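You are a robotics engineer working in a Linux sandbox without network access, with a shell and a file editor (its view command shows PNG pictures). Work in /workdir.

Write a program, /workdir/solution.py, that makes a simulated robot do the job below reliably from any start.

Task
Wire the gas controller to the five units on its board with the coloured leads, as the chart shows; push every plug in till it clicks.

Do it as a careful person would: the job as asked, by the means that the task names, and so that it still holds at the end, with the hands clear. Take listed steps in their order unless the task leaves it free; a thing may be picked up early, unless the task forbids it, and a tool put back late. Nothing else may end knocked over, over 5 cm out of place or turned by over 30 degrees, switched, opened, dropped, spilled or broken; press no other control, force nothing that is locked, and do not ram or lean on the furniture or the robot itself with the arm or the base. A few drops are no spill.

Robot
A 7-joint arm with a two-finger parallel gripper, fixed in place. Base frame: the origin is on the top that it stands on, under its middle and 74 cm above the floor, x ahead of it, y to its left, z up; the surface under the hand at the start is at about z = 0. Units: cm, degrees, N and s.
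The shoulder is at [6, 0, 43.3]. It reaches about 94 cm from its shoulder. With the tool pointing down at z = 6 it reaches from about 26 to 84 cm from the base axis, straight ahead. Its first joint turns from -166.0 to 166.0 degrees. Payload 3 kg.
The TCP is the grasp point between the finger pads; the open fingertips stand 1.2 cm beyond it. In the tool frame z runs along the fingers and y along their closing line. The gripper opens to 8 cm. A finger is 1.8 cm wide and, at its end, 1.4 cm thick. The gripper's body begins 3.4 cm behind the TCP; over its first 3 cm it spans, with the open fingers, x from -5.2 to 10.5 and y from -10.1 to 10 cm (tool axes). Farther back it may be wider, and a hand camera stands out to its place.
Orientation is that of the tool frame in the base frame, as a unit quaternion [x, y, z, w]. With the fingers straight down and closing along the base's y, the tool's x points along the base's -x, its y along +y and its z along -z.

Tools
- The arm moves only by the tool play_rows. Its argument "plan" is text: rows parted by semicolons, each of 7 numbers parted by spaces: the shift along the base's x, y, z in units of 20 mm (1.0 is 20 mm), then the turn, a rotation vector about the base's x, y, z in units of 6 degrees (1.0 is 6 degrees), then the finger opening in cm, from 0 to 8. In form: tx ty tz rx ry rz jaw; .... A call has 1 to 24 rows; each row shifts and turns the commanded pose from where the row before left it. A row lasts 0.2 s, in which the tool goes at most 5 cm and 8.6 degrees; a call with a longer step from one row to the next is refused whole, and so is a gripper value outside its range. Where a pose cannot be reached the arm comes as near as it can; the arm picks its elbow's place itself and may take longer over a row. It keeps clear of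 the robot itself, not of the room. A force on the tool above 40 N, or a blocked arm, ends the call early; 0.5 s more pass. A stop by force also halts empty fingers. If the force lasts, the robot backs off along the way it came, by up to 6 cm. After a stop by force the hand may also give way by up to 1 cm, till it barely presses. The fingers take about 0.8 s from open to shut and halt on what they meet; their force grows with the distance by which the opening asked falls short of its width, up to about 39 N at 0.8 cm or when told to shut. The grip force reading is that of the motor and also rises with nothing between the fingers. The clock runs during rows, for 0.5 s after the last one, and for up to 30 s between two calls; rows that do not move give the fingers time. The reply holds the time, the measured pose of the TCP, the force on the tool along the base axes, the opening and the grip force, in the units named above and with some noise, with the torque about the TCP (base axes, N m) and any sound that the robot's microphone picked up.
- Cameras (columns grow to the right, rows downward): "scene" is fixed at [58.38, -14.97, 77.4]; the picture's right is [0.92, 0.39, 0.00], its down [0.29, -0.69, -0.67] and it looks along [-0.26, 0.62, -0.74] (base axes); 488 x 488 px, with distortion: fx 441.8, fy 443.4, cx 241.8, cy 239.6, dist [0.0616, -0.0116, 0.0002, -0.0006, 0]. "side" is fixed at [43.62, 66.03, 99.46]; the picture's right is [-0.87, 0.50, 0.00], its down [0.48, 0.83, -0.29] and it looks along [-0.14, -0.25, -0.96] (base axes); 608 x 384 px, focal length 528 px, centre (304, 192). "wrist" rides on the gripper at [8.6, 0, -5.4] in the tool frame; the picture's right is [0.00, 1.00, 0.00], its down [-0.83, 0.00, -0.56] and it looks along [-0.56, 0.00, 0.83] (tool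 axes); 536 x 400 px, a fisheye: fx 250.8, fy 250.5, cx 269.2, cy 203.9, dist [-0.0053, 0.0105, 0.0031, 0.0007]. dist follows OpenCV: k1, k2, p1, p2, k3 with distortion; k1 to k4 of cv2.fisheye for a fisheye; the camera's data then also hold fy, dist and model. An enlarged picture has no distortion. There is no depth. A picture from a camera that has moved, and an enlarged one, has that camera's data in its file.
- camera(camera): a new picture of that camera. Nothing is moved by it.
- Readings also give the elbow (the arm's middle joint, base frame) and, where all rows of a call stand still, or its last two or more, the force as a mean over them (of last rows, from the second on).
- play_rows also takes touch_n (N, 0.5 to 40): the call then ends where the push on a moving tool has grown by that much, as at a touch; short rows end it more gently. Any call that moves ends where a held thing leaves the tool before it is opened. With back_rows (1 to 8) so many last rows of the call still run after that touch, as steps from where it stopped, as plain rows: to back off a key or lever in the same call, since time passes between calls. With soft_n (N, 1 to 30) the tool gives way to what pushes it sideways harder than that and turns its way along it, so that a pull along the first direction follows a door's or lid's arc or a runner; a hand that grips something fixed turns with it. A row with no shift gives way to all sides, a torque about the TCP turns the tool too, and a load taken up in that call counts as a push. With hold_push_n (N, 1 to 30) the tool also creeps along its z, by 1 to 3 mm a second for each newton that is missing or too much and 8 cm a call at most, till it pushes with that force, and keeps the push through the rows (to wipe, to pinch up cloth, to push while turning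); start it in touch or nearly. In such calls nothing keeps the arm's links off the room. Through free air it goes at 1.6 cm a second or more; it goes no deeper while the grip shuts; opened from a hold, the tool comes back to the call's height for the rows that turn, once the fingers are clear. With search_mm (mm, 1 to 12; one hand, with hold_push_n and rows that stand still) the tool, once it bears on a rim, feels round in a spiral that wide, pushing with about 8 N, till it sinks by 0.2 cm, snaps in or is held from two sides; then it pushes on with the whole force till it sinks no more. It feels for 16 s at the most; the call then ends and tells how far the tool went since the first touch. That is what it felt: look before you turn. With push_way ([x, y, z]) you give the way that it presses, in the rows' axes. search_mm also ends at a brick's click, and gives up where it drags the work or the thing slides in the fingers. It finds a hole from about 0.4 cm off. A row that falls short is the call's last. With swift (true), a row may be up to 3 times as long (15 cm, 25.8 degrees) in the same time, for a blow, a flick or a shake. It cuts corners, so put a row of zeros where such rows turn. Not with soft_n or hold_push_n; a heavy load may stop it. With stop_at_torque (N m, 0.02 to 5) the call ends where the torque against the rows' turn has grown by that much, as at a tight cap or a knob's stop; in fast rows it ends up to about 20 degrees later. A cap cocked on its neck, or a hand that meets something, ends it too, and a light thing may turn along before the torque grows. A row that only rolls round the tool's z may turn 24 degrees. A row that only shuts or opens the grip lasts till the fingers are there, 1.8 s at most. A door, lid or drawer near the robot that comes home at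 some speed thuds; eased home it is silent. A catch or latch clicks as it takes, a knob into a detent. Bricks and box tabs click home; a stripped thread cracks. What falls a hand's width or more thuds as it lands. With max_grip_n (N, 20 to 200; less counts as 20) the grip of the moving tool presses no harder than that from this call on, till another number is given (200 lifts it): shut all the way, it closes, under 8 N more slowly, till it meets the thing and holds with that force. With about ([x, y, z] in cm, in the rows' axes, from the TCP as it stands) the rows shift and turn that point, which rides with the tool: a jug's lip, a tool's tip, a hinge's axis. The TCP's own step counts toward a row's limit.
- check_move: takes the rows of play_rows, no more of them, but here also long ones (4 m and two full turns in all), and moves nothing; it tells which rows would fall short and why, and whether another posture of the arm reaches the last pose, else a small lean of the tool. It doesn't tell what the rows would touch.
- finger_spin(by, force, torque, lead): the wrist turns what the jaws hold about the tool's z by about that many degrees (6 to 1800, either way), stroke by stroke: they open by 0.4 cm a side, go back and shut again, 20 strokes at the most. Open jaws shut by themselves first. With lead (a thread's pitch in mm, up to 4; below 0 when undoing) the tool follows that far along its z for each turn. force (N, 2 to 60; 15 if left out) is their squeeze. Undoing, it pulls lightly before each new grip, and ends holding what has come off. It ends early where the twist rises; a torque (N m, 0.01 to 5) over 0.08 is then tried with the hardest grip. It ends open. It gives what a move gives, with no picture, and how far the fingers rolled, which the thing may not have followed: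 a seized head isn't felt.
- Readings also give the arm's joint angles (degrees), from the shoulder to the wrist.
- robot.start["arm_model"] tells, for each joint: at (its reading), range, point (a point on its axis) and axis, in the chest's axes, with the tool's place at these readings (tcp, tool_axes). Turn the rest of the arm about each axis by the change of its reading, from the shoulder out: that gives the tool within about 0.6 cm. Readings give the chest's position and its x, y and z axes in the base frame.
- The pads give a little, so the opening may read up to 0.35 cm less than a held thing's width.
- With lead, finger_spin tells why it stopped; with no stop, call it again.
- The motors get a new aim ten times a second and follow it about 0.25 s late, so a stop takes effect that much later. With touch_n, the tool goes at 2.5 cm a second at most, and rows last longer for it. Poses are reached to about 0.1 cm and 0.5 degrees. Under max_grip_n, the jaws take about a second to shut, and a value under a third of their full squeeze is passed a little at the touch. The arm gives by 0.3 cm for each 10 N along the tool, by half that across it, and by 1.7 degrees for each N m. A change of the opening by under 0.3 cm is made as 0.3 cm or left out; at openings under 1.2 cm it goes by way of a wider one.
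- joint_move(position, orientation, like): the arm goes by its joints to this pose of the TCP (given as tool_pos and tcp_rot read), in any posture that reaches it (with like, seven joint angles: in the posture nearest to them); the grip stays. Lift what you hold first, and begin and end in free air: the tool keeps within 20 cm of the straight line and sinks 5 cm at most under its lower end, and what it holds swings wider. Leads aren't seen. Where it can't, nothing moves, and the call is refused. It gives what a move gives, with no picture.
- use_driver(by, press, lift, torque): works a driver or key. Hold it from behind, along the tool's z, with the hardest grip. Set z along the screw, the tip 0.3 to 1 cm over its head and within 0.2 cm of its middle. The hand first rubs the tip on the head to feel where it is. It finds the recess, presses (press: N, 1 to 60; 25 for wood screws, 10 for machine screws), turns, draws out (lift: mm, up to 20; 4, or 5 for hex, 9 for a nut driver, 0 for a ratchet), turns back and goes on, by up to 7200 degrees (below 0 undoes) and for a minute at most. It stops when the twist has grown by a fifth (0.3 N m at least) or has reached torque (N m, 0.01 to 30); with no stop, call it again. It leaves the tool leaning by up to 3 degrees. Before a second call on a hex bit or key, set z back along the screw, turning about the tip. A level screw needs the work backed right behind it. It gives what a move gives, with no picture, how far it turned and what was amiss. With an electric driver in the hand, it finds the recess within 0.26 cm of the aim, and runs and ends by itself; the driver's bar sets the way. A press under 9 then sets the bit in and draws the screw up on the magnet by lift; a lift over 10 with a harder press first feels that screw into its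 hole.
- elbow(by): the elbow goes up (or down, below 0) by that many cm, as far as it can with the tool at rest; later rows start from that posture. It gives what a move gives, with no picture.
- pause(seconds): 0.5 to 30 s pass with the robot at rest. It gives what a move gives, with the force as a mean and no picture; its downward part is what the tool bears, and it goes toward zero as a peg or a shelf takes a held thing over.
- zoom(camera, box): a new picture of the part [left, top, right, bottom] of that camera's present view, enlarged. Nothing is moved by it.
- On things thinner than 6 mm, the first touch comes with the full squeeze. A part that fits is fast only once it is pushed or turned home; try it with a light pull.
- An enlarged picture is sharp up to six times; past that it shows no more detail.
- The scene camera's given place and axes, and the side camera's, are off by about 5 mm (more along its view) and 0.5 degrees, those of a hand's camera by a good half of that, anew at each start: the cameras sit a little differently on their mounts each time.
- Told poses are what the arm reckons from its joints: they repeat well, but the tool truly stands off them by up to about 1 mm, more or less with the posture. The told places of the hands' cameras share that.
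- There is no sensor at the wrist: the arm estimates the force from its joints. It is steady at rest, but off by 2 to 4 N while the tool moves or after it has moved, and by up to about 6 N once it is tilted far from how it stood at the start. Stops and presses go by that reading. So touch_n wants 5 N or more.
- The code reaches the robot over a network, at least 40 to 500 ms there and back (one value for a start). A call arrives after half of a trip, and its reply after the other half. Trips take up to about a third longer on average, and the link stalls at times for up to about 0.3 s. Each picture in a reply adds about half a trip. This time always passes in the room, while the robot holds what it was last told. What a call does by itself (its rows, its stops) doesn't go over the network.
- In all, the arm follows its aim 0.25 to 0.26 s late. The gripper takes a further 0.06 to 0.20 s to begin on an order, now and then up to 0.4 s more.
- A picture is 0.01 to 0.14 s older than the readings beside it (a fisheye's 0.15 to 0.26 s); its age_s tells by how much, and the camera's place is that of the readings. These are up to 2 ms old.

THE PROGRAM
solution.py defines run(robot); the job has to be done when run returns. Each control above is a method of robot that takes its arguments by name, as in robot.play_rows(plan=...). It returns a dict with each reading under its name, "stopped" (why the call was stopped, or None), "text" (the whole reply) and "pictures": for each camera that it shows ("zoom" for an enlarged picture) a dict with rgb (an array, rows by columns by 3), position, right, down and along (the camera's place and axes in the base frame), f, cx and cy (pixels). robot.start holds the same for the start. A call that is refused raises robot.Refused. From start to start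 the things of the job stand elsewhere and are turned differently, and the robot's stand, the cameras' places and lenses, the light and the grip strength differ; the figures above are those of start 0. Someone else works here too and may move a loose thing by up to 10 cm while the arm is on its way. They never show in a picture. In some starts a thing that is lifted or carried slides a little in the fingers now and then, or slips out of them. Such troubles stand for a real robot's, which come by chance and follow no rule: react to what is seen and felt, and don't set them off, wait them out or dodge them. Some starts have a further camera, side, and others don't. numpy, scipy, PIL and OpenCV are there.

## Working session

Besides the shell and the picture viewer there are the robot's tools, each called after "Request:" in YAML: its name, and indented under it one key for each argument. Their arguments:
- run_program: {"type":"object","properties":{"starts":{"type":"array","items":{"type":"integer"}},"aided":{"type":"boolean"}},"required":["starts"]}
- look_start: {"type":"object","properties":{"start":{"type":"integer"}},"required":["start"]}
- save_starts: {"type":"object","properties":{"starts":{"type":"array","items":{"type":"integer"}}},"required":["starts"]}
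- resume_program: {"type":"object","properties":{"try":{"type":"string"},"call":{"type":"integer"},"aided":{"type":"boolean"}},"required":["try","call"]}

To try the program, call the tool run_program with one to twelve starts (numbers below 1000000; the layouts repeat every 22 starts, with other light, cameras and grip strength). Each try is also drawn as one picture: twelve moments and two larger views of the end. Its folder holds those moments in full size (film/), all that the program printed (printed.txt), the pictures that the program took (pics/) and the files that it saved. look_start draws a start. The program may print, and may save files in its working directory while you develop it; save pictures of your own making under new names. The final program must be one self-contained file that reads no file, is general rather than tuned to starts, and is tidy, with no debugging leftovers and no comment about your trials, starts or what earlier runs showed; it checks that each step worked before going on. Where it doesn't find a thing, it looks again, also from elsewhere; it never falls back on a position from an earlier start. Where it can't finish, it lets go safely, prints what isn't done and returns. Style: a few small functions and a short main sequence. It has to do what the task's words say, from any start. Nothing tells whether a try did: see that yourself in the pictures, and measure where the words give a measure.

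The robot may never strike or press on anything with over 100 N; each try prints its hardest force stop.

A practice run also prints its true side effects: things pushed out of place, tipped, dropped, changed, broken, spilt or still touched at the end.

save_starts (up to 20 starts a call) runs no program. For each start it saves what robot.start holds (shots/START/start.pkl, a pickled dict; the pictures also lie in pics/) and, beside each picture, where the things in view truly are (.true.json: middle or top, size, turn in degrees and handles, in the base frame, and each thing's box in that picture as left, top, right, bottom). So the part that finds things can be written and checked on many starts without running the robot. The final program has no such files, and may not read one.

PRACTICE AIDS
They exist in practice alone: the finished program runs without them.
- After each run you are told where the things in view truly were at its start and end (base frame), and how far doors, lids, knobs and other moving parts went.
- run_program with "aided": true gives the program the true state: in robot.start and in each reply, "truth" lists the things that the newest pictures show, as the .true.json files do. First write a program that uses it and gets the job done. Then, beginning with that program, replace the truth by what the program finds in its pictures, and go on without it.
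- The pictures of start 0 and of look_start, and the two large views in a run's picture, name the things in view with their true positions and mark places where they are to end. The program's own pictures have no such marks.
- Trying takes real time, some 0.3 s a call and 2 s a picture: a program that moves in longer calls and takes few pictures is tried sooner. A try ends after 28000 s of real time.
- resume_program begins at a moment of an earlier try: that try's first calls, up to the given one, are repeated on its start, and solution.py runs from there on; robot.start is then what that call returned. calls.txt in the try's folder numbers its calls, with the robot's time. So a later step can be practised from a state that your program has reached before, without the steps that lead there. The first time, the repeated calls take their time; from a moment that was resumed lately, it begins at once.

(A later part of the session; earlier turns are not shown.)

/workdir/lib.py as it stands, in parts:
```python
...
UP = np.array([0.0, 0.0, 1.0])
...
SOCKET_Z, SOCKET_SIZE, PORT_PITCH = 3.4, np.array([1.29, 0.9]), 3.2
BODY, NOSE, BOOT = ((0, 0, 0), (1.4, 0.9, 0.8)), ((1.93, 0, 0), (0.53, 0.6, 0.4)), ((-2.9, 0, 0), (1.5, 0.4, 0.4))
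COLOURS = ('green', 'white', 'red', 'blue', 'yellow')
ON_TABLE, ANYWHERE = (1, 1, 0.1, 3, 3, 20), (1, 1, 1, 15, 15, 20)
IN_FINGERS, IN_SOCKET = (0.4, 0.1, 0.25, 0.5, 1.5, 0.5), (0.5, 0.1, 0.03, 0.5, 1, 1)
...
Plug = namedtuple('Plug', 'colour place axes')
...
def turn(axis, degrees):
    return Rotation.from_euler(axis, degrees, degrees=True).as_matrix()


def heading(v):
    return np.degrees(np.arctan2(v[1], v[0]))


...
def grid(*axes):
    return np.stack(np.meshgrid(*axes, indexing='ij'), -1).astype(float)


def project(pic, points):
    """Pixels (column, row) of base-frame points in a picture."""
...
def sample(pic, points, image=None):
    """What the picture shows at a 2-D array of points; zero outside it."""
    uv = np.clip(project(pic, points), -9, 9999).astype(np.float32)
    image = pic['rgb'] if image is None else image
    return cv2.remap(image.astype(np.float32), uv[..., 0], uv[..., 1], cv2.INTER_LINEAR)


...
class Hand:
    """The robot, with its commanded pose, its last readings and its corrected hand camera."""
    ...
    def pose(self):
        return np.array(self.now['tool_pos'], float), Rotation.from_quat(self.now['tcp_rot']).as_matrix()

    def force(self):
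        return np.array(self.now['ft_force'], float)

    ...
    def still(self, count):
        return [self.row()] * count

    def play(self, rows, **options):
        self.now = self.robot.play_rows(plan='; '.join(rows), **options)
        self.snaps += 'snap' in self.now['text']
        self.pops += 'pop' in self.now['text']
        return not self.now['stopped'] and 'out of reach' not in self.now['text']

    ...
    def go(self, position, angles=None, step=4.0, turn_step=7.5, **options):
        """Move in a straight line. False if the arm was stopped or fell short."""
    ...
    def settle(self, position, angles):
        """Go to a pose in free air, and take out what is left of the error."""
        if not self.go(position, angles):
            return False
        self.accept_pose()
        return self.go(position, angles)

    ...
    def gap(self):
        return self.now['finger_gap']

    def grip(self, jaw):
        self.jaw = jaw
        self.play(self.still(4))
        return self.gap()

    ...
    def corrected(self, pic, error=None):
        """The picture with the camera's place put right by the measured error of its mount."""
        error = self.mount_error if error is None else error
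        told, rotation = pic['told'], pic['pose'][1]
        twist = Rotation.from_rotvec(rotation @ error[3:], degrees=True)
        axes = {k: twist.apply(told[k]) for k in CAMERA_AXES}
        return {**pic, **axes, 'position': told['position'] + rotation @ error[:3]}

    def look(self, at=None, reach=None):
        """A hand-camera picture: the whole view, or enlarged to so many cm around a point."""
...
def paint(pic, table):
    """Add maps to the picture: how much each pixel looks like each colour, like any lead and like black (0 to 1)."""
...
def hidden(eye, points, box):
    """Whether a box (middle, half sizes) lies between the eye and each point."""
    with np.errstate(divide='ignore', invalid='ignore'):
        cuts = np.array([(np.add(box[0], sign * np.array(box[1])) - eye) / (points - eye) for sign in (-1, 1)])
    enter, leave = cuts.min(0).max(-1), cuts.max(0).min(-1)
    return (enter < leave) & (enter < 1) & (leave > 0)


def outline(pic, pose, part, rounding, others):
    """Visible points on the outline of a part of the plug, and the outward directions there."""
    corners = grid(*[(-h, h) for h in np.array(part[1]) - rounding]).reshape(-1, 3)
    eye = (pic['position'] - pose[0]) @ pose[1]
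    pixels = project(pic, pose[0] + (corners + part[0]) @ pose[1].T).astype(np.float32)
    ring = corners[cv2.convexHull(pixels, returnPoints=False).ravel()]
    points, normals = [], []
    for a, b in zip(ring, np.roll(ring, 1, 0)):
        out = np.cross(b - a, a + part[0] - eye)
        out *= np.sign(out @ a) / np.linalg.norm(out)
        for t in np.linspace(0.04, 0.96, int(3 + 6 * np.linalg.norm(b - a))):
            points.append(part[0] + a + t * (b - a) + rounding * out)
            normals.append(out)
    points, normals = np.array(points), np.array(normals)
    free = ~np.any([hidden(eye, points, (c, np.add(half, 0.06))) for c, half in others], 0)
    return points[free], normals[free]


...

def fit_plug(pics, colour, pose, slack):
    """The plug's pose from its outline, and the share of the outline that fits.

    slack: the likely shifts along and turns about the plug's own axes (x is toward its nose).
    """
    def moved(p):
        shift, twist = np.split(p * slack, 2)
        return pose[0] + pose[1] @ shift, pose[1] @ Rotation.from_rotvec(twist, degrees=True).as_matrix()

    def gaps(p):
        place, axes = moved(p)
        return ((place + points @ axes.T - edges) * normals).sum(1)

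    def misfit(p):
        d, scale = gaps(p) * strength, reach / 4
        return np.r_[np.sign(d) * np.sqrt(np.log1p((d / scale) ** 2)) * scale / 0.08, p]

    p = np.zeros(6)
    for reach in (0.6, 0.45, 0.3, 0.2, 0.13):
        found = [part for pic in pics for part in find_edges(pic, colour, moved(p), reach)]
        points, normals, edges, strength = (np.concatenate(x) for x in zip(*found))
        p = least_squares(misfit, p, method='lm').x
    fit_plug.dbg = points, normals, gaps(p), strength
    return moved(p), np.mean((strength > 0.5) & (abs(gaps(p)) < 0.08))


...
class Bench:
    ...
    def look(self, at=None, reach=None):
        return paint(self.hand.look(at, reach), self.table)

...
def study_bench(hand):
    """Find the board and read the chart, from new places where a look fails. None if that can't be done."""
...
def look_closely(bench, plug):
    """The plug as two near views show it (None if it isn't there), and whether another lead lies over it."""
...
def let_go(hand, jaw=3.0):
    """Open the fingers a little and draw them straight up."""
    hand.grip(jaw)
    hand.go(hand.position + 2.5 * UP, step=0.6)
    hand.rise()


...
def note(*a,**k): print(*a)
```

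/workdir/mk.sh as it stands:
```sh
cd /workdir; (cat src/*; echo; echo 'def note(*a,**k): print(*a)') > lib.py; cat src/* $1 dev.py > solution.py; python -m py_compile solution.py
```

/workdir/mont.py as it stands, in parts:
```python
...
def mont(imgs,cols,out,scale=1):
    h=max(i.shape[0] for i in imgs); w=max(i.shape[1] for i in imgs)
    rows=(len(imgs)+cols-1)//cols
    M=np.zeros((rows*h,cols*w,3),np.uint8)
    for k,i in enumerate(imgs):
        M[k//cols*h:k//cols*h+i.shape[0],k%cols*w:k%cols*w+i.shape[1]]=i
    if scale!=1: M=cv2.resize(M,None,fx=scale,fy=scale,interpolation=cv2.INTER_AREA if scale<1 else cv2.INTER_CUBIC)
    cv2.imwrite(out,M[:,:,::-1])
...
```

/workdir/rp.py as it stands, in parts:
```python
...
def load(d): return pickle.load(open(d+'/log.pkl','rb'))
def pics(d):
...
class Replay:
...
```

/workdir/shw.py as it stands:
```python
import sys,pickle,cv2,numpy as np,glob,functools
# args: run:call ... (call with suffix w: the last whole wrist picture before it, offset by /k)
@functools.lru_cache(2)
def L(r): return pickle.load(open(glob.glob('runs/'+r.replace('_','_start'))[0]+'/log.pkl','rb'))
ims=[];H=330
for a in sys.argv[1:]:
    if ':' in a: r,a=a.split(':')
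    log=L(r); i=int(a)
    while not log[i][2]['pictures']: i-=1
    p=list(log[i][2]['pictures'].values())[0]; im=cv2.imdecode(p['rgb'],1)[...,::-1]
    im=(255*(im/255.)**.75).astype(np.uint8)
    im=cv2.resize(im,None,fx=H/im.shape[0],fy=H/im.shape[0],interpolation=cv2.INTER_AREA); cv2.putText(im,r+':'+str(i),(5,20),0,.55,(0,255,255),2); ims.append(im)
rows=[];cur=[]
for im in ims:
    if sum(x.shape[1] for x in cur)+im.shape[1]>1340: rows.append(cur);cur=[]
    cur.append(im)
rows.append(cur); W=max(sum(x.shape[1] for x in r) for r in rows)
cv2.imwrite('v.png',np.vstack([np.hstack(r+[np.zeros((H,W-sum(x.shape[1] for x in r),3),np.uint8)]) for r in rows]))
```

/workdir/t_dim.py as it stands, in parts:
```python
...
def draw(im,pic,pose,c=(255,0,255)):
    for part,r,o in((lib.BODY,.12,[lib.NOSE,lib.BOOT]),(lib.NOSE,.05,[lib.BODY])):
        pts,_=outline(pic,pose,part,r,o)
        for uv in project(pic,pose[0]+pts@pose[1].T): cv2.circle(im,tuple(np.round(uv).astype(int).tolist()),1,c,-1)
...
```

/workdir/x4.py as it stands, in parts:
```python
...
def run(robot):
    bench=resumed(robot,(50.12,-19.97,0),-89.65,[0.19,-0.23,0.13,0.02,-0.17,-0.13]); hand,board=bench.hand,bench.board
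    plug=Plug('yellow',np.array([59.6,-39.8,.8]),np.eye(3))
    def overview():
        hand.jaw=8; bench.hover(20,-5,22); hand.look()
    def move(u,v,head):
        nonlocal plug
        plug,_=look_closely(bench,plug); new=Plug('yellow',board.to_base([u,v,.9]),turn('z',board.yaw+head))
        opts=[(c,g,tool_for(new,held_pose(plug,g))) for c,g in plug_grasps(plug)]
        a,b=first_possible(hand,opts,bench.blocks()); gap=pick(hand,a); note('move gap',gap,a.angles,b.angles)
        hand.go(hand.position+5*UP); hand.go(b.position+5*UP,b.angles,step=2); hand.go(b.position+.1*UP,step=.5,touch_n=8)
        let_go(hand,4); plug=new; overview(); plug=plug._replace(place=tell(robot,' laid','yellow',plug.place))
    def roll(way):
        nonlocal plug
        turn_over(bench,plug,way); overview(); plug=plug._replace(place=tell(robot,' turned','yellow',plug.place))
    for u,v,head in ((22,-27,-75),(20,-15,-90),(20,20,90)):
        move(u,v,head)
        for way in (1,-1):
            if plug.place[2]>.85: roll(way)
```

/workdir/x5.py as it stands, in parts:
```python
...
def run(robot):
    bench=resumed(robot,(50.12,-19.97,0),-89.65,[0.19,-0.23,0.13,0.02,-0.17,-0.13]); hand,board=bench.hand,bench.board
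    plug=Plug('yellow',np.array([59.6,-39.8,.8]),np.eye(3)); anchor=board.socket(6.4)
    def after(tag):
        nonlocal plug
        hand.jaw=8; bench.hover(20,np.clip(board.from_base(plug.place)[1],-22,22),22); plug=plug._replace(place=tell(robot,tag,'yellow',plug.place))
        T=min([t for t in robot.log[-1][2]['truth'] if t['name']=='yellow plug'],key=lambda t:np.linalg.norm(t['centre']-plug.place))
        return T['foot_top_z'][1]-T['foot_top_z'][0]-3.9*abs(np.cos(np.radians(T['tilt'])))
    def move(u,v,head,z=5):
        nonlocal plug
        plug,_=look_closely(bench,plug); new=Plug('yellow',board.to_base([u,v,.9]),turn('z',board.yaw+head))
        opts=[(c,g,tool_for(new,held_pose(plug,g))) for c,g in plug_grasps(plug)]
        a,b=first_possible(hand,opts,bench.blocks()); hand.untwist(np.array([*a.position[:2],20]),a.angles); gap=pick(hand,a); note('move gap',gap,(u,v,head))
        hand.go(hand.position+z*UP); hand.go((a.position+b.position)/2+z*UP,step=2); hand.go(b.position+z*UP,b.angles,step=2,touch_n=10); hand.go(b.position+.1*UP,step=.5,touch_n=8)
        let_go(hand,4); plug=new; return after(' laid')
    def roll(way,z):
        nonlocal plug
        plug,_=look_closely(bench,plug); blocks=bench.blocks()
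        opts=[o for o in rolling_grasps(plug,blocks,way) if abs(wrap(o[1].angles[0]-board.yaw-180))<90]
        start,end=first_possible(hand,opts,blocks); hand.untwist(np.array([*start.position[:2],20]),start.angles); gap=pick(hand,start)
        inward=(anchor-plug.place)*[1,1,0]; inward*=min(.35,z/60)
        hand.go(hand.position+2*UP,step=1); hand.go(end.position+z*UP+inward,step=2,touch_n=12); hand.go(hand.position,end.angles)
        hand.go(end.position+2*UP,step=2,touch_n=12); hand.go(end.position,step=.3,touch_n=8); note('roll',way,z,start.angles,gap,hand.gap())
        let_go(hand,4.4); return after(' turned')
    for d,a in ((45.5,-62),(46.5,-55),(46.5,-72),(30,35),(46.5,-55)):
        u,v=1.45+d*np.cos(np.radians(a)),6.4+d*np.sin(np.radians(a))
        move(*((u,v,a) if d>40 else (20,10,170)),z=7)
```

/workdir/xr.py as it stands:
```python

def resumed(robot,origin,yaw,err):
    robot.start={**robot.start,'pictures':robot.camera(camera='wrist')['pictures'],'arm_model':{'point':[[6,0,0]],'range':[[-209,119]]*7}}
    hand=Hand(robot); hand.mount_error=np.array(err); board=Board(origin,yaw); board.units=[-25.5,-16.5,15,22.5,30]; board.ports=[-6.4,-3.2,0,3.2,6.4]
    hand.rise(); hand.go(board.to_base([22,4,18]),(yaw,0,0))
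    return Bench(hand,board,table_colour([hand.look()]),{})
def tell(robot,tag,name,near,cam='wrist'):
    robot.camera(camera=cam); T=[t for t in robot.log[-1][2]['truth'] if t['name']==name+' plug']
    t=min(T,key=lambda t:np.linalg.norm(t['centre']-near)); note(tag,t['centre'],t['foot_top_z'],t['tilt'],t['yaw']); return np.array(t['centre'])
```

View /workdir/v.png

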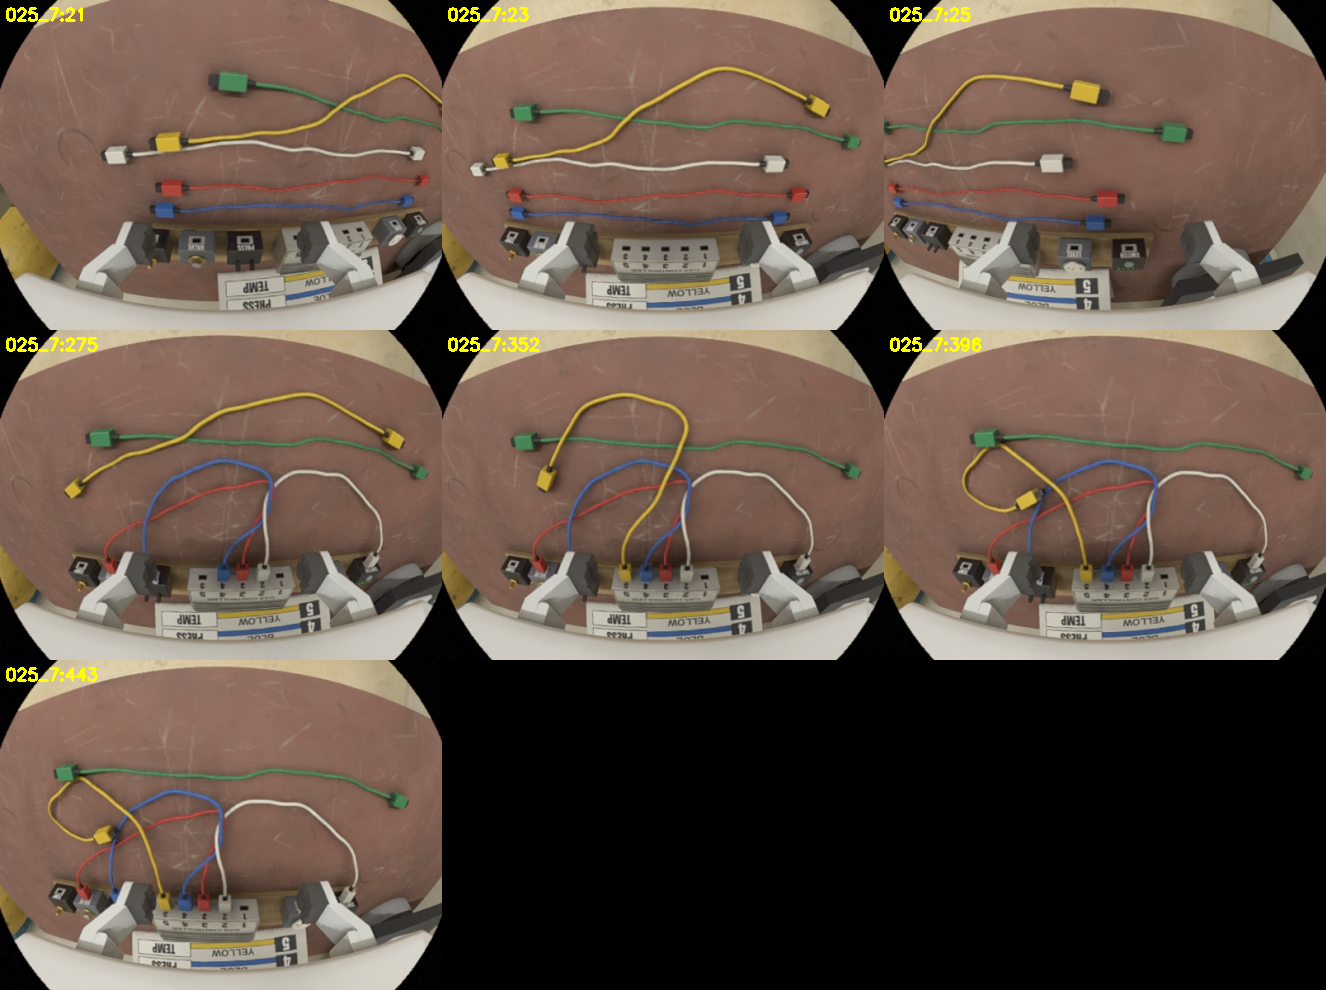

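```bash
cd /workdir && python - <<'E'
s=open('x5.py').read()
i=s.index('    for d,a in')
s=s[:i]+'''    for way in (1,-1):
        if roll(way,0)<1.7: break
'''
a=s.index("        inward="); b=s.index("        let_go(hand,4.4)")
s=s[:a]+'''        hand.go(hand.position+UP,step=.5); hand.go(end.position+UP,end.angles,turn_step=5); hand.go(end.position,step=.3,touch_n=8)
        for _ in range(5): robot.pause(seconds=30)
        note('roll',start.angles,gap,hand.gap())
'''+s[b:]
open('x6.py','w').write(s)
E
sh mk.sh x6.py
```

```text
(no output)
```

Request:
resume_program:
  try: "025_start7"
  call: 822
  aided: true

```text
start 7: the program ran to its end; ended at 1415 s after 10 calls; force stops 0; side effects: none; picture: runs/031_start7/film.png
truly, at the start (base frame, cm): white lead middle [58.8, -34.5, 0.3]; white plug middle [34.9, -34.9, 0.8], turned 91.0 degrees; white plug middle [82.6, -34.0, 0.8], turned -89.0 degrees; green lead middle [44.1, -40.5, 0.3]; green plug middle [20.2, -39.4, 0.8], turned 87.0 degrees; green plug middle [67.9, -42.7, 0.8], turned -95.0 degrees; blue lead middle [53.6, -23.9, 0.3]; blue plug middle [29.7, -23.6, 0.8], turned 89.0 degrees; blue plug middle [77.5, -24.1, 0.8], turned -91.0 degrees; red lead middle [51.8, -28.7, 0.3]; red plug middle [27.9, -28.9, 0.8], turned 90.0 degrees; red plug middle [75.7, -28.6, 0.8], turned -90.0 degrees; yellow lead middle [52.7, -41.3, 0.4]; yellow plug middle [30.3, -43.9, 0.8], turned 76.0 degrees; yellow plug middle [75.2, -35.6, 0.8], turned -88.0 degrees
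truly, at the end (base frame, cm): white lead middle [38.0, -32.2, 1.5]; white plug middle [24.5, -21.1, 3.4], turned 1.0 degrees; white plug middle [46.8, -21.2, 3.4], turned 2.0 degrees; green lead middle [37.3, -33.6, 1.6]; green plug middle [33.5, -21.1, 3.4], turned -1.0 degrees; green plug middle [43.6, -21.1, 3.4], turned 0.0 degrees; blue lead middle [55.5, -32.6, 1.6]; blue plug middle [53.1, -21.2, 3.4], turned -3.0 degrees; blue plug middle [64.9, -21.2, 3.4], turned -1.0 degrees; red lead middle [57.3, -31.1, 1.5]; red plug middle [50.0, -21.3, 3.4], turned 0.0 degrees; red plug middle [72.4, -21.2, 3.4], turned -3.0 degrees; yellow lead middle [52.1, -39.6, 1.4]; yellow plug middle [56.4, -21.1, 3.4], turned -1.0 degrees; yellow plug middle [59.6, -39.8, 0.9], turned -50.0 degrees; wiring chart middle [47.6, 5.2, 13.3], turned 6.0 degrees
Traceback (most recent call last):
  File "solution.py", line 1075, in run
    try: _run(rec)
         ~~~~^^^^^
  File "solution.py", line 1045, in run
    if roll(way,0)<1.7: break
       ~~~~^^^^^^^
  File "solution.py", line 1039, in roll
    start,end=first_possible(hand,opts,blocks); hand.untwist(np.array([*start.position[:2],20]),start.angles); gap=pick(hand,start)
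    ^^^^^^^^^
TypeError: cannot unpack non-iterable NoneType object
```

```bash
cd /workdir; cat runs/031_start7/notes.txt | cut -c1-130 | head -60
```

```text
(no output)
```

```bash
cd /workdir && sed -i 's/ if abs(wrap(o\[1\].angles\[0\]-board.yaw-180))<90\]/]/' x6.py && sh mk.sh x6.py
```

```text
(no output)
```

Request:
resume_program:
  try: "025_start7"
  call: 822
  aided: true

```text
start 7: the program ran to its end; ended at 1776 s after 52 calls; force stops 0; side effects: none; picture: runs/032_start7/film.png
truly, at the start (base frame, cm): white lead middle [58.8, -34.5, 0.3]; white plug middle [34.9, -34.9, 0.8], turned 91.0 degrees; white plug middle [82.6, -34.0, 0.8], turned -89.0 degrees; green lead middle [44.1, -40.5, 0.3]; green plug middle [20.2, -39.4, 0.8], turned 87.0 degrees; green plug middle [67.9, -42.7, 0.8], turned -95.0 degrees; blue lead middle [53.6, -23.9, 0.3]; blue plug middle [29.7, -23.6, 0.8], turned 89.0 degrees; blue plug middle [77.5, -24.1, 0.8], turned -91.0 degrees; red lead middle [51.8, -28.7, 0.3]; red plug middle [27.9, -28.9, 0.8], turned 90.0 degrees; red plug middle [75.7, -28.6, 0.8], turned -90.0 degrees; yellow lead middle [52.7, -41.3, 0.4]; yellow plug middle [30.3, -43.9, 0.8], turned 76.0 degrees; yellow plug middle [75.2, -35.6, 0.8], turned -88.0 degrees
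truly, at the end (base frame, cm): white lead middle [38.0, -32.2, 1.5]; white plug middle [24.5, -21.1, 3.4], turned 1.0 degrees; white plug middle [46.8, -21.2, 3.4], turned 2.0 degrees; green lead middle [37.3, -33.6, 1.6]; green plug middle [33.5, -21.1, 3.4], turned -1.0 degrees; green plug middle [43.6, -21.1, 3.4], turned 0.0 degrees; blue lead middle [55.6, -32.6, 1.6]; blue plug middle [53.1, -21.2, 3.4], turned -3.0 degrees; blue plug middle [64.9, -21.2, 3.4], turned -1.0 degrees; red lead middle [57.3, -31.1, 1.4]; red plug middle [50.0, -21.3, 3.4], turned -1.0 degrees; red plug middle [72.4, -21.2, 3.4], turned -3.0 degrees; yellow lead middle [52.6, -39.7, 1.3]; yellow plug middle [56.4, -21.1, 3.4], turned -1.0 degrees; yellow plug middle [61.5, -40.4, 0.9], turned -55.0 degrees
```

```bash
cd /workdir; cat runs/032_start7/notes.txt | cut -c1-130 | head -60
```

```text
18    ! row 5: TOUCH [0.9, -1.4, 1.5] [ 60.4 -40.1   3.3]
23 roll [-13.1   0.  -44. ] 2.68 2.68
28  turned [59.9, -39.6, 0.9] [0.0, 1.8] 90 -52.0
47 roll [-13.19   0.    22.  ] 2.67 2.67
52  turned [61.5, -40.4, 0.9] [0.0, 1.8] 90 -55.0
```

```bash
cd /workdir && (cat xr.py; cat <<'E'
def run(robot):
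    bench=resumed(robot,(50.12,-19.97,0),-89.65,[0.19,-0.23,0.13,0.02,-0.17,-0.13]); hand,board=bench.hand,bench.board
    plug=Plug('yellow',np.array([59.6,-39.8,.8]),np.eye(3))
    def T(tag):
        hand.look(hand.position-UP,4); t=min([t for t in robot.log[-1][2]['truth'] if t['name']=='yellow plug'],key=lambda t:np.linalg.norm(t['centre']-plug.place))
        note(tag,t['centre'],t['foot_top_z'],t['tilt'],t['yaw'],'hand',hand.pose()[0],hand.force(),hand.gap()); return np.array(t['centre'])
    for way in (1,-1):
        hand.jaw=8
        plug,_=look_closely(bench,plug); yaw=heading(plug.axes[:,0])+180; side=way*turn('z',yaw)[:,1]
        top=np.array([*plug.place[:2],1.8+1.2])-1.7*side
        hand.jaw=.8; hand.go(top+9*UP,(yaw,0,0)); hand.settle(top+.6*UP,(yaw,0,0)); T('over')
        hand.go(top-.3*UP,step=.3); T('press')
        for part in ((5,12,20,30),(40,50,60,70,80,90)):
            poses=[(top+side*(1.6*(1-np.cos(t))+1.8*np.sin(t))+UP*(1.8*np.cos(t)+1.6*np.sin(t)-1.8-.3),hand.angles) for t in np.radians(part)]
            rows,_=hand.rows(poses,.2,5); hand.play(rows+hand.still(2)); hand.position=poses[-1][0]; T('roll')
        hand.grip(2.15); T('spread')
        hand.go(hand.position-.8*UP,step=.3,touch_n=10); T('down')
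        hand.grip(0); plug=plug._replace(place=T('grip'))
        let_go(hand,4); plug=plug._replace(place=T('left'))
E
) > x6.py && sh mk.sh x6.py
```

```text
(no output)
```

Request:
resume_program:
  try: "025_start7"
  call: 822
  aided: true

```text
start 7: the program ran to its end; ended at 1467 s after 52 calls; force stops 0; side effects: none; picture: runs/033_start7/film.png
truly, at the start (base frame, cm): white lead middle [58.8, -34.5, 0.3]; white plug middle [34.9, -34.9, 0.8], turned 91.0 degrees; white plug middle [82.6, -34.0, 0.8], turned -89.0 degrees; green lead middle [44.1, -40.5, 0.3]; green plug middle [20.2, -39.4, 0.8], turned 87.0 degrees; green plug middle [67.9, -42.7, 0.8], turned -95.0 degrees; blue lead middle [53.6, -23.9, 0.3]; blue plug middle [29.7, -23.6, 0.8], turned 89.0 degrees; blue plug middle [77.5, -24.1, 0.8], turned -91.0 degrees; red lead middle [51.8, -28.7, 0.3]; red plug middle [27.9, -28.9, 0.8], turned 90.0 degrees; red plug middle [75.7, -28.6, 0.8], turned -90.0 degrees; yellow lead middle [52.7, -41.3, 0.4]; yellow plug middle [30.3, -43.9, 0.8], turned 76.0 degrees; yellow plug middle [75.2, -35.6, 0.8], turned -88.0 degrees
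truly, at the end (base frame, cm): white lead middle [38.0, -32.2, 1.5]; white plug middle [24.5, -21.1, 3.4], turned 1.0 degrees; white plug middle [46.8, -21.2, 3.4], turned 2.0 degrees; green lead middle [37.3, -33.6, 1.6]; green plug middle [33.5, -21.1, 3.4], turned -1.0 degrees; green plug middle [43.6, -21.1, 3.4], turned 0.0 degrees; blue lead middle [55.5, -32.6, 1.6]; blue plug middle [53.1, -21.2, 3.4], turned -3.0 degrees; blue plug middle [64.9, -21.2, 3.4], turned -1.0 degrees; red lead middle [57.3, -31.1, 1.5]; red plug middle [50.0, -21.3, 3.4], turned 0.0 degrees; red plug middle [72.4, -21.2, 3.4], turned -3.0 degrees; yellow lead middle [52.3, -39.8, 1.4]; yellow plug middle [56.4, -21.1, 3.4], turned -1.0 degrees; yellow plug middle [59.7, -40.1, 0.9], turned -50.0 degrees
```

```bash
cd /workdir; cat runs/033_start7/notes.txt | cut -c1-130 | head -60;  python shw.py $(grep -v '!\|left\|over' runs/033_start7/notes.txt | head -8 | awk '{print "033_7:"$1}')
```

```text
12 over [59.6, -39.8, 0.9] [0.0, 1.8] 90 -50.0 hand [ 57.94 -39.53   3.6 ] [ 2.8 -2.4 -0.9] 0.79
14 press [59.6, -39.8, 0.9] [0.0, 1.8] 90 -176.0 hand [ 58.04 -39.58   3.21] [-3.4 -0.3 11.2] 0.7
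16 roll [60.4, -40.0, 0.9] [0.0, 1.8] 90 -54.0 hand [ 59.09 -39.79   3.24] [ 1.  -1.5  0.5] 0.79
18 roll [61.3, -40.3, 0.9] [0.0, 1.8] 90 165.0 hand [ 61.34 -40.42   3.21] [-5.9  1.5 16.2] 0.79
20 spread [61.5, -40.4, 0.9] [0.0, 1.8] 90 -56.0 hand [ 61.37 -40.39   3.21] [ 1.7 -1.5  0.9] 2.19
22 down [61.4, -40.4, 0.9] [0.0, 1.8] 90 -57.0 hand [ 61.31 -40.27   1.73] [-0.3 -1.1  1.8] 2.19
24 grip [61.2, -40.3, 0.9] [0.0, 1.8] 90 178.0 hand [ 61.31 -40.27   1.74] [-0.1 -1.2  2.1] 1.53
28 left [61.2, -40.4, 0.9] [0.0, 1.8] 90 -56.0 hand [ 61.3  -40.28  11.96] [ 0.1 -2.9  1.2] 4.03
36 over [61.2, -40.4, 0.9] [0.0, 1.8] 90 -56.0 hand [ 62.98 -40.89   3.61] [ 0.8 -2.3 -0.9] 0.79
38 press [61.2, -40.4, 0.9] [0.0, 1.8] 90 166.0 hand [ 63.06 -40.94   3.18] [ 0.3 -0.1 10.3] 0.82
40 roll [60.2, -40.1, 0.9] [0.0, 1.8] 90 -85.0 hand [ 61.85 -40.64   3.22] [ 3.4 -2.4  1.5] 0.79
42 roll [59.9, -40.1, 0.9] [0.0, 1.8] 90 -9.0 hand [ 60.03 -40.27   3.21] [ 5.7 -5.5 10.8] 0.81
44 spread [59.9, -40.1, 0.9] [0.0, 1.8] 90 -48.0 hand [ 59.93 -40.21   3.22] [ 1.  -3.2 -0.2] 2.19
46 down [59.7, -40.1, 0.9] [0.0, 1.8] 90 -98.0 hand [ 59.61 -40.14   1.67] [ 0.9 -3.6  1.4] 2.19
48 grip [59.5, -40.0, 0.9] [0.0, 1.8] 90 157.0 hand [ 59.61 -40.14   1.67] [ 0.8 -3.6  1.5] 1.54
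52 left [59.7, -40.1, 0.9] [0.0, 1.8] 90 -50.0 hand [ 59.65 -40.1   11.92] [-0.9 -1.5 -0.3] 4.04
```

View /workdir/v.png

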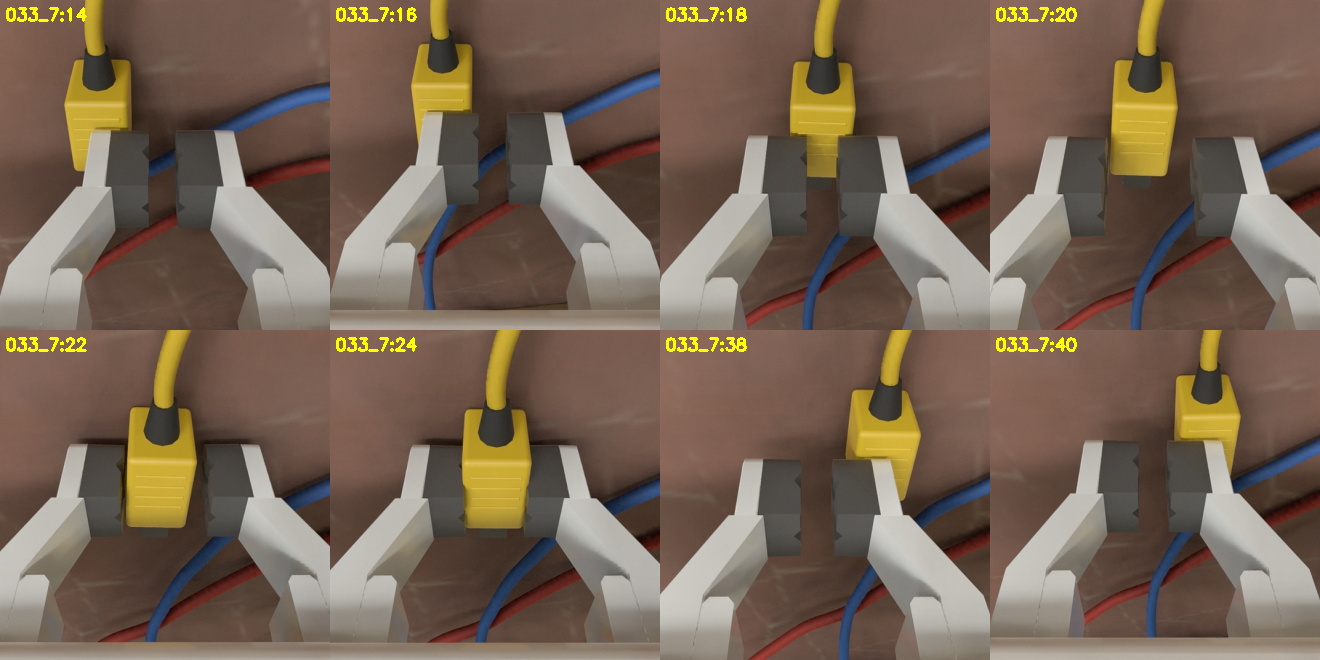

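```bash
cd /workdir && grep -n 'loose\|not there' runs/025_start5/notes.txt | cut -c1-110 | sed -n '8,13p'; grep 'loose' runs/025_start4/notes.txt | head -2; python shw.py 025_5:317 319 321 325 025_4:21 25
```

```text
48:271 loose g(23,15) g(24,-32) y(19,24) w(15,15) y(18,-23) 
55:296 loose g(23,15) y(19,24) w(15,7) MISSING
60:321 loose g(24,-32) g(23,15) y(19,-23) y(19,24) w(-0,-41) 
62:325 not there 0
63:332 loose g(23,15) g(24,-32) y(19,24) y(19,-23) w(0,-38) 
65:336 not there 0
25 loose g(24,16) g(24,-31) b(8,10) w(6,30) y(17,21) r(6,24) w(3,-16) y(9,-26) r(4,-23) MISSING
69 loose g(24,16) g(24,-31) b(8,10) y(17,21) r(7,24) y(9,-26) w(5,15) r(4,-23) MISSING
```

View /workdir/v.png

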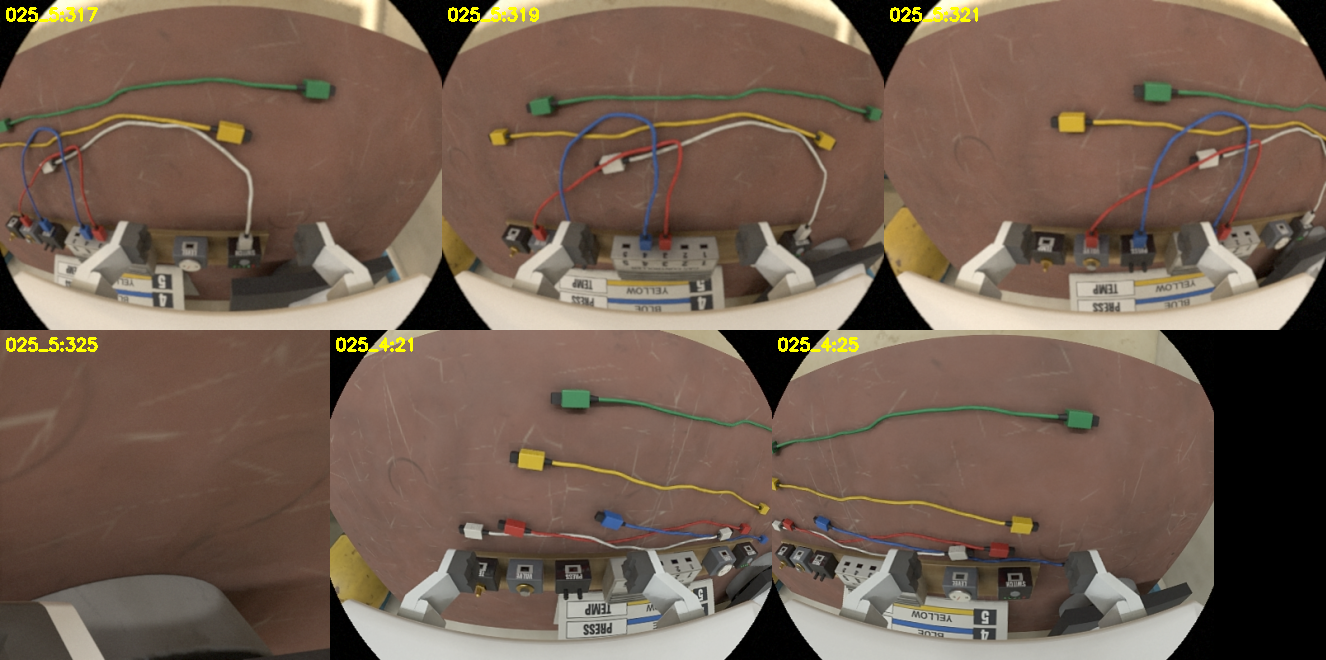

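```bash
cd /workdir && cat rp.py mkhold.py t_hold.py; sh mk.sh; nproc
```

```text
import pickle,cv2,numpy as np
def fat(rep):
    rep=dict(rep); rep['pictures']={c:{**p,'rgb':cv2.imdecode(p['rgb'],1)} for c,p in rep.get('pictures',{}).items()}; return rep
def load(d): return pickle.load(open(d+'/log.pkl','rb'))
def pics(d):
    "all hand pictures of a run, with tool pose and truth"
    from scipy.spatial.transform import Rotation
    out=[];now=None
    for i,(n,k,rep) in enumerate(load(d)):
        if 'tool_pos' in rep: now=rep
        if n=='start': continue
        for c,p in fat(rep)['pictures'].items():
            if c in('wrist','zoom'):
                out.append({**p,'told':p,'pose':(np.array(now['tool_pos'],float),Rotation.from_quat(now['tcp_rot']).as_matrix()),'truth':rep.get('truth'),'call':i,'kind':c,'gap':now['finger_gap']})
    return out
class Replay:
    class Refused(Exception): pass
    def __init__(s,d): s.log=load(d); s.start=fat(s.log[0][2]); s.i=0
    def __getattr__(s,name):
        def call(**k):
            s.i+=1
            if s.i>=len(s.log) or s.log[s.i][0]!=name: raise KeyboardInterrupt('replay diverged at %d'%s.i)
            return fat(s.log[s.i][2])
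        return call
# collect in-hand zooms with truth
from lib import *; import rp,pickle,sys,re
S=[]
for d in sys.argv[1:]:
    R=rp.Replay(d); hand=Hand(R); bench=study_bench(hand)
    P={p['call']:p for p in rp.pics(d)}
    for l in open(d+'/notes.txt'):
        m=re.match(r'(\d+) (hold|close) (\w+)',l)
        if not m: continue
        i=int(m[1]); ps=[hand.corrected(P[i])] if m[2]=='hold' else [hand.corrected(P[i-2]),hand.corrected(P[i])]
        T=[t for t in ps[-1]['truth'] if t['name']==m[3]+' plug']
        if not T: continue
        t=min(T,key=lambda t:np.linalg.norm(project(ps[-1],t['centre'])-268))
        for p in ps: p.pop('told')
        S.append((m[2],d,i,m[3],ps,bench.table,t))
pickle.dump(S,open('hold.pkl','wb')); print(len(S))
import lib,sys; from lib import *; import pickle; from mont import mont; from t_dim import draw
np.set_printoptions(precision=2,suppress=True,linewidth=200)
S=pickle.load(open('hold.pkl','rb')); rng=np.random.default_rng(0); ims=[]
for kind in sys.argv[1:]:
  E={}
  for k,d,i,c,ps,tab,t in S:
    if k!=kind or (k=='close' and t['centre'][2]!=.8): continue
    ps=[paint(p,tab) for p in ps]; R=turn('z',t['yaw']+90)@turn('y',t['tilt']-90); x=np.array(t['centre'])-.33*R[:,0]
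    for rep in range(2 if k=='hold' else 1):
        g=x+R@(rng.normal(size=3)*[.2,.03,.12]); pose,m=fit_plug(ps,c,(g,R),IN_FINGERS if k=='hold' else ANYWHERE)
        e=(pose[0]-x)@R; E.setdefault(c,[]).append([*e,np.degrees(np.arcsin(pose[1][2,0]-R[2,0])),m])
    im=ps[-1]['rgb'].copy(); draw(im,ps[-1],pose); ims.append((np.abs(e).max(),im[60:476,90:446]))
  for c,e in E.items(): print(kind,c,len(e),'mean',np.mean(e,0),'max',np.abs(e).max(0)[:4],'minm %.2f'%np.min(e,0)[4])
ims.sort(key=lambda x:-x[0]); mont([i[1] for i in ims[:5]],5,'v/m.png',.85)
2
```

```bash
cd /workdir && cat > mkhold.py <<'E'
# collect in-hand zooms with truth and the guess that the program had
from lib import *; import rp,pickle,sys,re
S=[]
for d in sys.argv[1:]:
    R=rp.Replay(d); hand=Hand(R); bench=study_bench(hand)
    P={p['call']:p for p in rp.pics(d)}
    for l in open(d+'/notes.txt'):
        m=re.match(r'(\d+) hold (\w+) m[\d.]+ \[(.*?)\] err \[(.*?)\]',l)
        if not m: continue
        i=int(m[1]); p=hand.corrected(P[i]); p.pop('told')
        t=min([t for t in p['truth'] if t['name']==m[2]+' plug'],key=lambda t:np.linalg.norm(t['centre']-p['pose'][0]))
        shift,err=(np.array(m[k].split(),float) for k in (3,4))
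        S.append((d,i,m[2],p,bench.table,t,err-shift,bench.board.yaw))
pickle.dump(S,open('hold.pkl','wb')); print(len(S))
E
cat > t_hold.py <<'E'
import lib,sys; from lib import *; import pickle; from mont import mont; from t_dim import draw
np.set_printoptions(precision=2,suppress=True,linewidth=200)
S=pickle.load(open('hold.pkl','rb'))
def ev(slack,show=False,fit=None):
    E={};ims=[];bad=[]
    for d,i,c,p,tab,t,g,yaw in S:
        if abs(t['tilt']-90)>20 or abs(g[0])>1: continue
        p=paint(p,tab); R=turn('z',t['yaw']+90)@turn('y',t['tilt']-90); x=np.array(t['centre'])-.33*R[:,0]; R0=turn('z',t['yaw']+90)
        pose,m=(fit or fit_plug)([p],c,(x+R0@g,R0),slack)
        e=(pose[0]+2.46*pose[1][:,0]-x-2.46*R[:,0])@R0; dp=np.degrees(np.arcsin(pose[1][2,0])-np.arcsin(R[2,0]))
        E.setdefault(c=='white',[]).append([*e,dp,m,t['tilt']-90])
        im=p['rgb'].copy(); draw(im,p,pose); ims.append((np.abs(e).max(),im,(d[-1],i,c,e,round(dp),t['tilt'],round(m,2))))
    for c,e in E.items(): e=np.array(e); print(slack,'white' if c else 'other',len(e),'mean',e.mean(0)[:5],'rms',np.sqrt((e**2).mean(0))[[0,1,2,3,5]],'max',np.abs(e).max(0)[:4])
    ims.sort(key=lambda x:-x[0])
    if show:
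        mont([i[1] for i in ims[:8]],4,'v.png',.62)
        for i in ims[:8]: print(i[2])
if __name__=='__main__':
    ev(IN_FINGERS,True)
    for s in [(0.4,.1,.25,.5,4,.5),(.4,.1,.12,.5,4,.5),(.4,.1,.12,.5,8,.5)]: ev(s)
E
python mkhold.py runs/025_start* && python t_hold.py
```

```text
102
(0.4, 0.1, 0.25, 0.5, 1.5, 0.5) white 24 mean [ 0.18 -0.03 -0.02  1.47  0.81] rms [0.26 0.08 0.21 5.12 4.94] max [ 0.59  0.18  0.43 11.46]
(0.4, 0.1, 0.25, 0.5, 1.5, 0.5) other 74 mean [ 0.04 -0.04 -0.03  1.16  0.96] rms [0.15 0.07 0.11 2.38 2.03] max [0.53 0.17 0.32 8.67]
('2', 672, 'white', array([ 0.59, -0.17,  0.31]), 10, 100, np.float64(0.74))
('4', 307, 'blue', array([ 0.53, -0.03, -0.08]), 0, 89, np.float64(0.63))
('2', 690, 'white', array([ 0.53, -0.12,  0.38]), 10, 100, np.float64(0.9))
('1', 315, 'white', array([ 0.37, -0.06, -0.43]), -5, 85, np.float64(0.79))
('2', 652, 'white', array([ 0.43, -0.06,  0.41]), 11, 101, np.float64(0.9))
('6', 103, 'red', array([-0.39, -0.  , -0.13]), 0, 90, np.float64(0.77))
('1', 657, 'white', array([ 0.15, -0.08, -0.35]), -7, 83, np.float64(0.77))
('8', 350, 'white', array([0.34, 0.01, 0.02]), 1, 91, np.float64(0.82))
(0.4, 0.1, 0.25, 0.5, 4, 0.5) white 24 mean [ 0.15 -0.03  0.06  3.02  0.82] rms [0.21 0.07 0.32 7.84 4.94] max [ 0.45  0.18  0.74 19.5 ]
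(0.4, 0.1, 0.25, 0.5, 4, 0.5) other 74 mean [ 0.05 -0.04 -0.04  0.88  0.97] rms [0.14 0.07 0.17 3.63 2.03] max [ 0.45  0.17  0.64 14.46]
(0.4, 0.1, 0.12, 0.5, 4, 0.5) white 24 mean [ 0.1  -0.03  0.1   2.74  0.81] rms [0.21 0.08 0.31 7.88 4.94] max [ 0.52  0.18  0.71 20.04]
(0.4, 0.1, 0.12, 0.5, 4, 0.5) other 74 mean [ 0.05 -0.04 -0.02  1.03  0.97] rms [0.14 0.07 0.17 3.78 2.03] max [ 0.46  0.17  0.62 15.47]
(0.4, 0.1, 0.12, 0.5, 8, 0.5) white 24 mean [ 0.08 -0.03  0.13  3.54  0.8 ] rms [0.19 0.07 0.37 9.2  4.94] max [ 0.45  0.18  0.75 21.34]
(0.4, 0.1, 0.12, 0.5, 8, 0.5) other 74 mean [ 0.06 -0.04 -0.03  0.77  0.97] rms [0.12 0.07 0.21 4.59 2.03] max [ 0.32  0.17  0.64 16.41]
```

View /workdir/v.png

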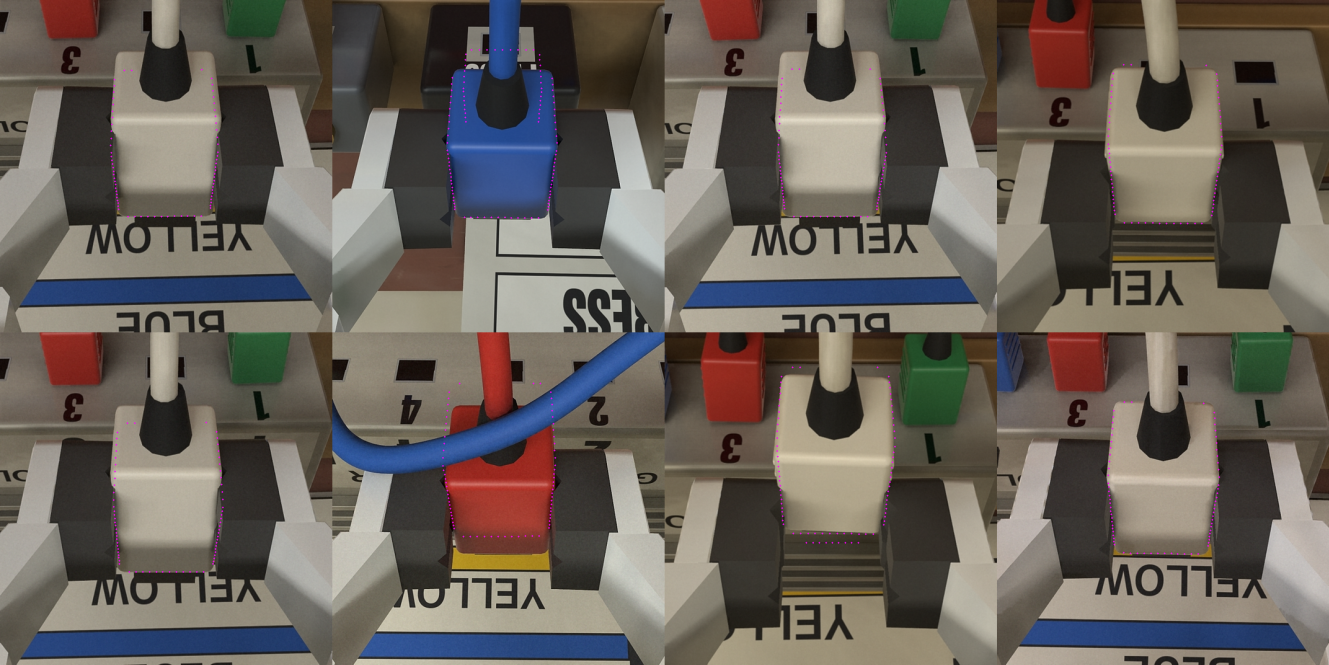

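```bash
cd /workdir && python - <<'E'
import re
s=open('src/40_plugs.py').read()
a=s.index('def outline('); b=s.index('def fit_plug(')
s=s[:a]+'''def box_corners(box, rounding):
    return box[0] + grid(*[(-h, h) for h in np.array(box[1]) - rounding]).reshape(-1, 3)


def outline(pic, pose, corners, rounding, others):
    """Visible points on the outline of a convex part of the plug, and the outward directions there."""
    eye = (pic['position'] - pose[0]) @ pose[1]
    pixels = project(pic, pose[0] + corners @ pose[1].T).astype(np.float32)
    ring = corners[cv2.convexHull(pixels, returnPoints=False).ravel()]
    points, normals = [], []
    for a, b in zip(ring, np.roll(ring, 1, 0)):
        out = np.cross(b - a, a - eye)
        out *= np.sign(out @ (a - corners.mean(0))) / np.linalg.norm(out)
        for t in np.linspace(0.04, 0.96, int(3 + 6 * np.linalg.norm(b - a))):
            points.append(a + t * (b - a) + rounding * out)
            normals.append(out)
    points, normals = np.array(points), np.array(normals)
    free = ~np.any([hidden(eye, points, (c, np.add(half, 0.06))) for c, half in others], 0)
    return points[free], normals[free]


def find_edges(pic, colour, pose, reach):
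    """For each outline point: it, its outward direction, the nearest edge in the picture and that edge's strength."""
    steps, found = np.linspace(-reach, reach, 41), []
    boot = np.array([[x, r * np.cos(t), r * np.sin(t)] for x, r in BOOT_RINGS for t in np.arange(12) * np.pi / 6])
    for name, *part in ((colour, box_corners(BODY, 0.12), 0.12, [NOSE, TAIL]),
                        ('black', box_corners(NOSE, 0.05), 0.05, [BODY]), ('black', boot, 0, [BODY])):
        points, normals = outline(pic, pose, *part)
        if len(points):
            normals = normals @ pose[1].T
            rays = (pose[0] + points @ pose[1].T)[:, None] + steps[:, None] * normals[:, None]
            drop = -ndimage.gaussian_filter1d(sample(pic, rays, pic[name]), 1 + 0.6 / reach, order=1, mode='nearest')
            best = (drop * np.exp(-(steps / reach) ** 2)).argmax(1)
            strength = np.clip(np.maximum(drop, 0).sum(1) * 2, 0, 1) * (abs(steps[best]) < 0.9 * reach)
            found.append((points, normals, rays[np.arange(len(best)), best], strength))
    return found


'''+s[b:]
open('src/40_plugs.py','w').write(s)
s=open('src/00_head.py').read()
s=s.replace('BODY, NOSE, BOOT =','BODY, NOSE, TAIL =').replace("COLOURS = (","BOOT_RINGS = ((-1.47, 0.38), (-2.3, 0.2))\nCOLOURS = (")
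open('src/00_head.py','w').write(s)
E
sh mk.sh; cat t_dim.py | head -20; cat > t_b.py <<'E'
from t_hold import *
# residuals of the boot's outline after a fit by body and nose only, coloured plugs
import lib
for rings in [((-1.47,.38),(-2.3,.2)),((-1.47,.42),(-2.3,.2)),((-1.47,.38),(-2.2,.22)),((-1.47,.38),(-2.4,.22))]:
    lib.BOOT_RINGS=rings; print(rings)
    ev((.4,.1,.2,.5,5,.5),rings==((-1.47,.38),(-2.3,.2)))
E
python t_b.py
```

```text
import lib; from lib import *; import pickle
from mont import mont
np.set_printoptions(precision=3,suppress=True,linewidth=200)
def draw(im,pic,pose,c=(255,0,255)):
    for part,r,o in((lib.BODY,.12,[lib.NOSE,lib.BOOT]),(lib.NOSE,.05,[lib.BODY])):
        pts,_=outline(pic,pose,part,r,o)
        for uv in project(pic,pose[0]+pts@pose[1].T): cv2.circle(im,tuple(np.round(uv).astype(int).tolist()),1,c,-1)
if __name__=='__main__':
  data=pickle.load(open('data009.pkl','rb')); S=[]
  for d,o,yaw,U,me,P,T in data:
    tab=table_colour(P[7:10])
    for p in P[10:]:
        t=min(T,key=lambda t:np.linalg.norm(p['pose'][0][:2]-t['centre'][:2]))
        if t['centre'][2]==0.8: S.append((paint(p,tab),t['name'][:-5],(np.array(t['centre']),turn('z',t['yaw']+90))))
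  for it in range(4):
    A=[];b=[];ims=[];E=[];M={}
    for p,c,pose0 in S:
        pose,m=fit_plug([p],c,(pose0[0]-0.2*pose0[1][:,0],pose0[1]),np.array(ON_TABLE)); E.append([*((pose[0]-pose0[0])@pose0[1]),m]); M.setdefault(c,[]).append(m)
        pts,n,g,s=fit_plug.dbg; nl=n@pose[1]; nose=pts[:,0]>lib.BODY[1][0]+0.03; sg=np.sign(pts)*nl
        J=np.c_[sg*~nose[:,None],nl[:,0]*nose*(pts[:,0]>2*lib.NOSE[0][0]-1.3-.1),sg[:,1:]*nose[:,None]]
((-1.47, 0.38), (-2.3, 0.2))Traceback (most recent call last):
  File "/workdir/t_b.py", line 6, in <module>
    ev((.4,.1,.2,.5,5,.5),rings==((-1.47,.38),(-2.3,.2)))
    ~~^^^^^^^^^^^^^^^^^^^^^^^^^^^^^^^^^^^^^^^^^^^^^^^^^^^
  File "/workdir/t_hold.py", line 12, in ev
    im=p['rgb'].copy(); draw(im,p,pose); ims.append((np.abs(e).max(),im,(d[-1],i,c,e,round(dp),t['tilt'],round(m,2))))
                        ~~~~^^^^^^^^^^^
  File "/workdir/t_dim.py", line 5, in draw
    for part,r,o in((lib.BODY,.12,[lib.NOSE,lib.BOOT]),(lib.NOSE,.05,[lib.BODY])):
                                            ^^^^^^^^
AttributeError: module 'lib' has no attribute 'BOOT'
```

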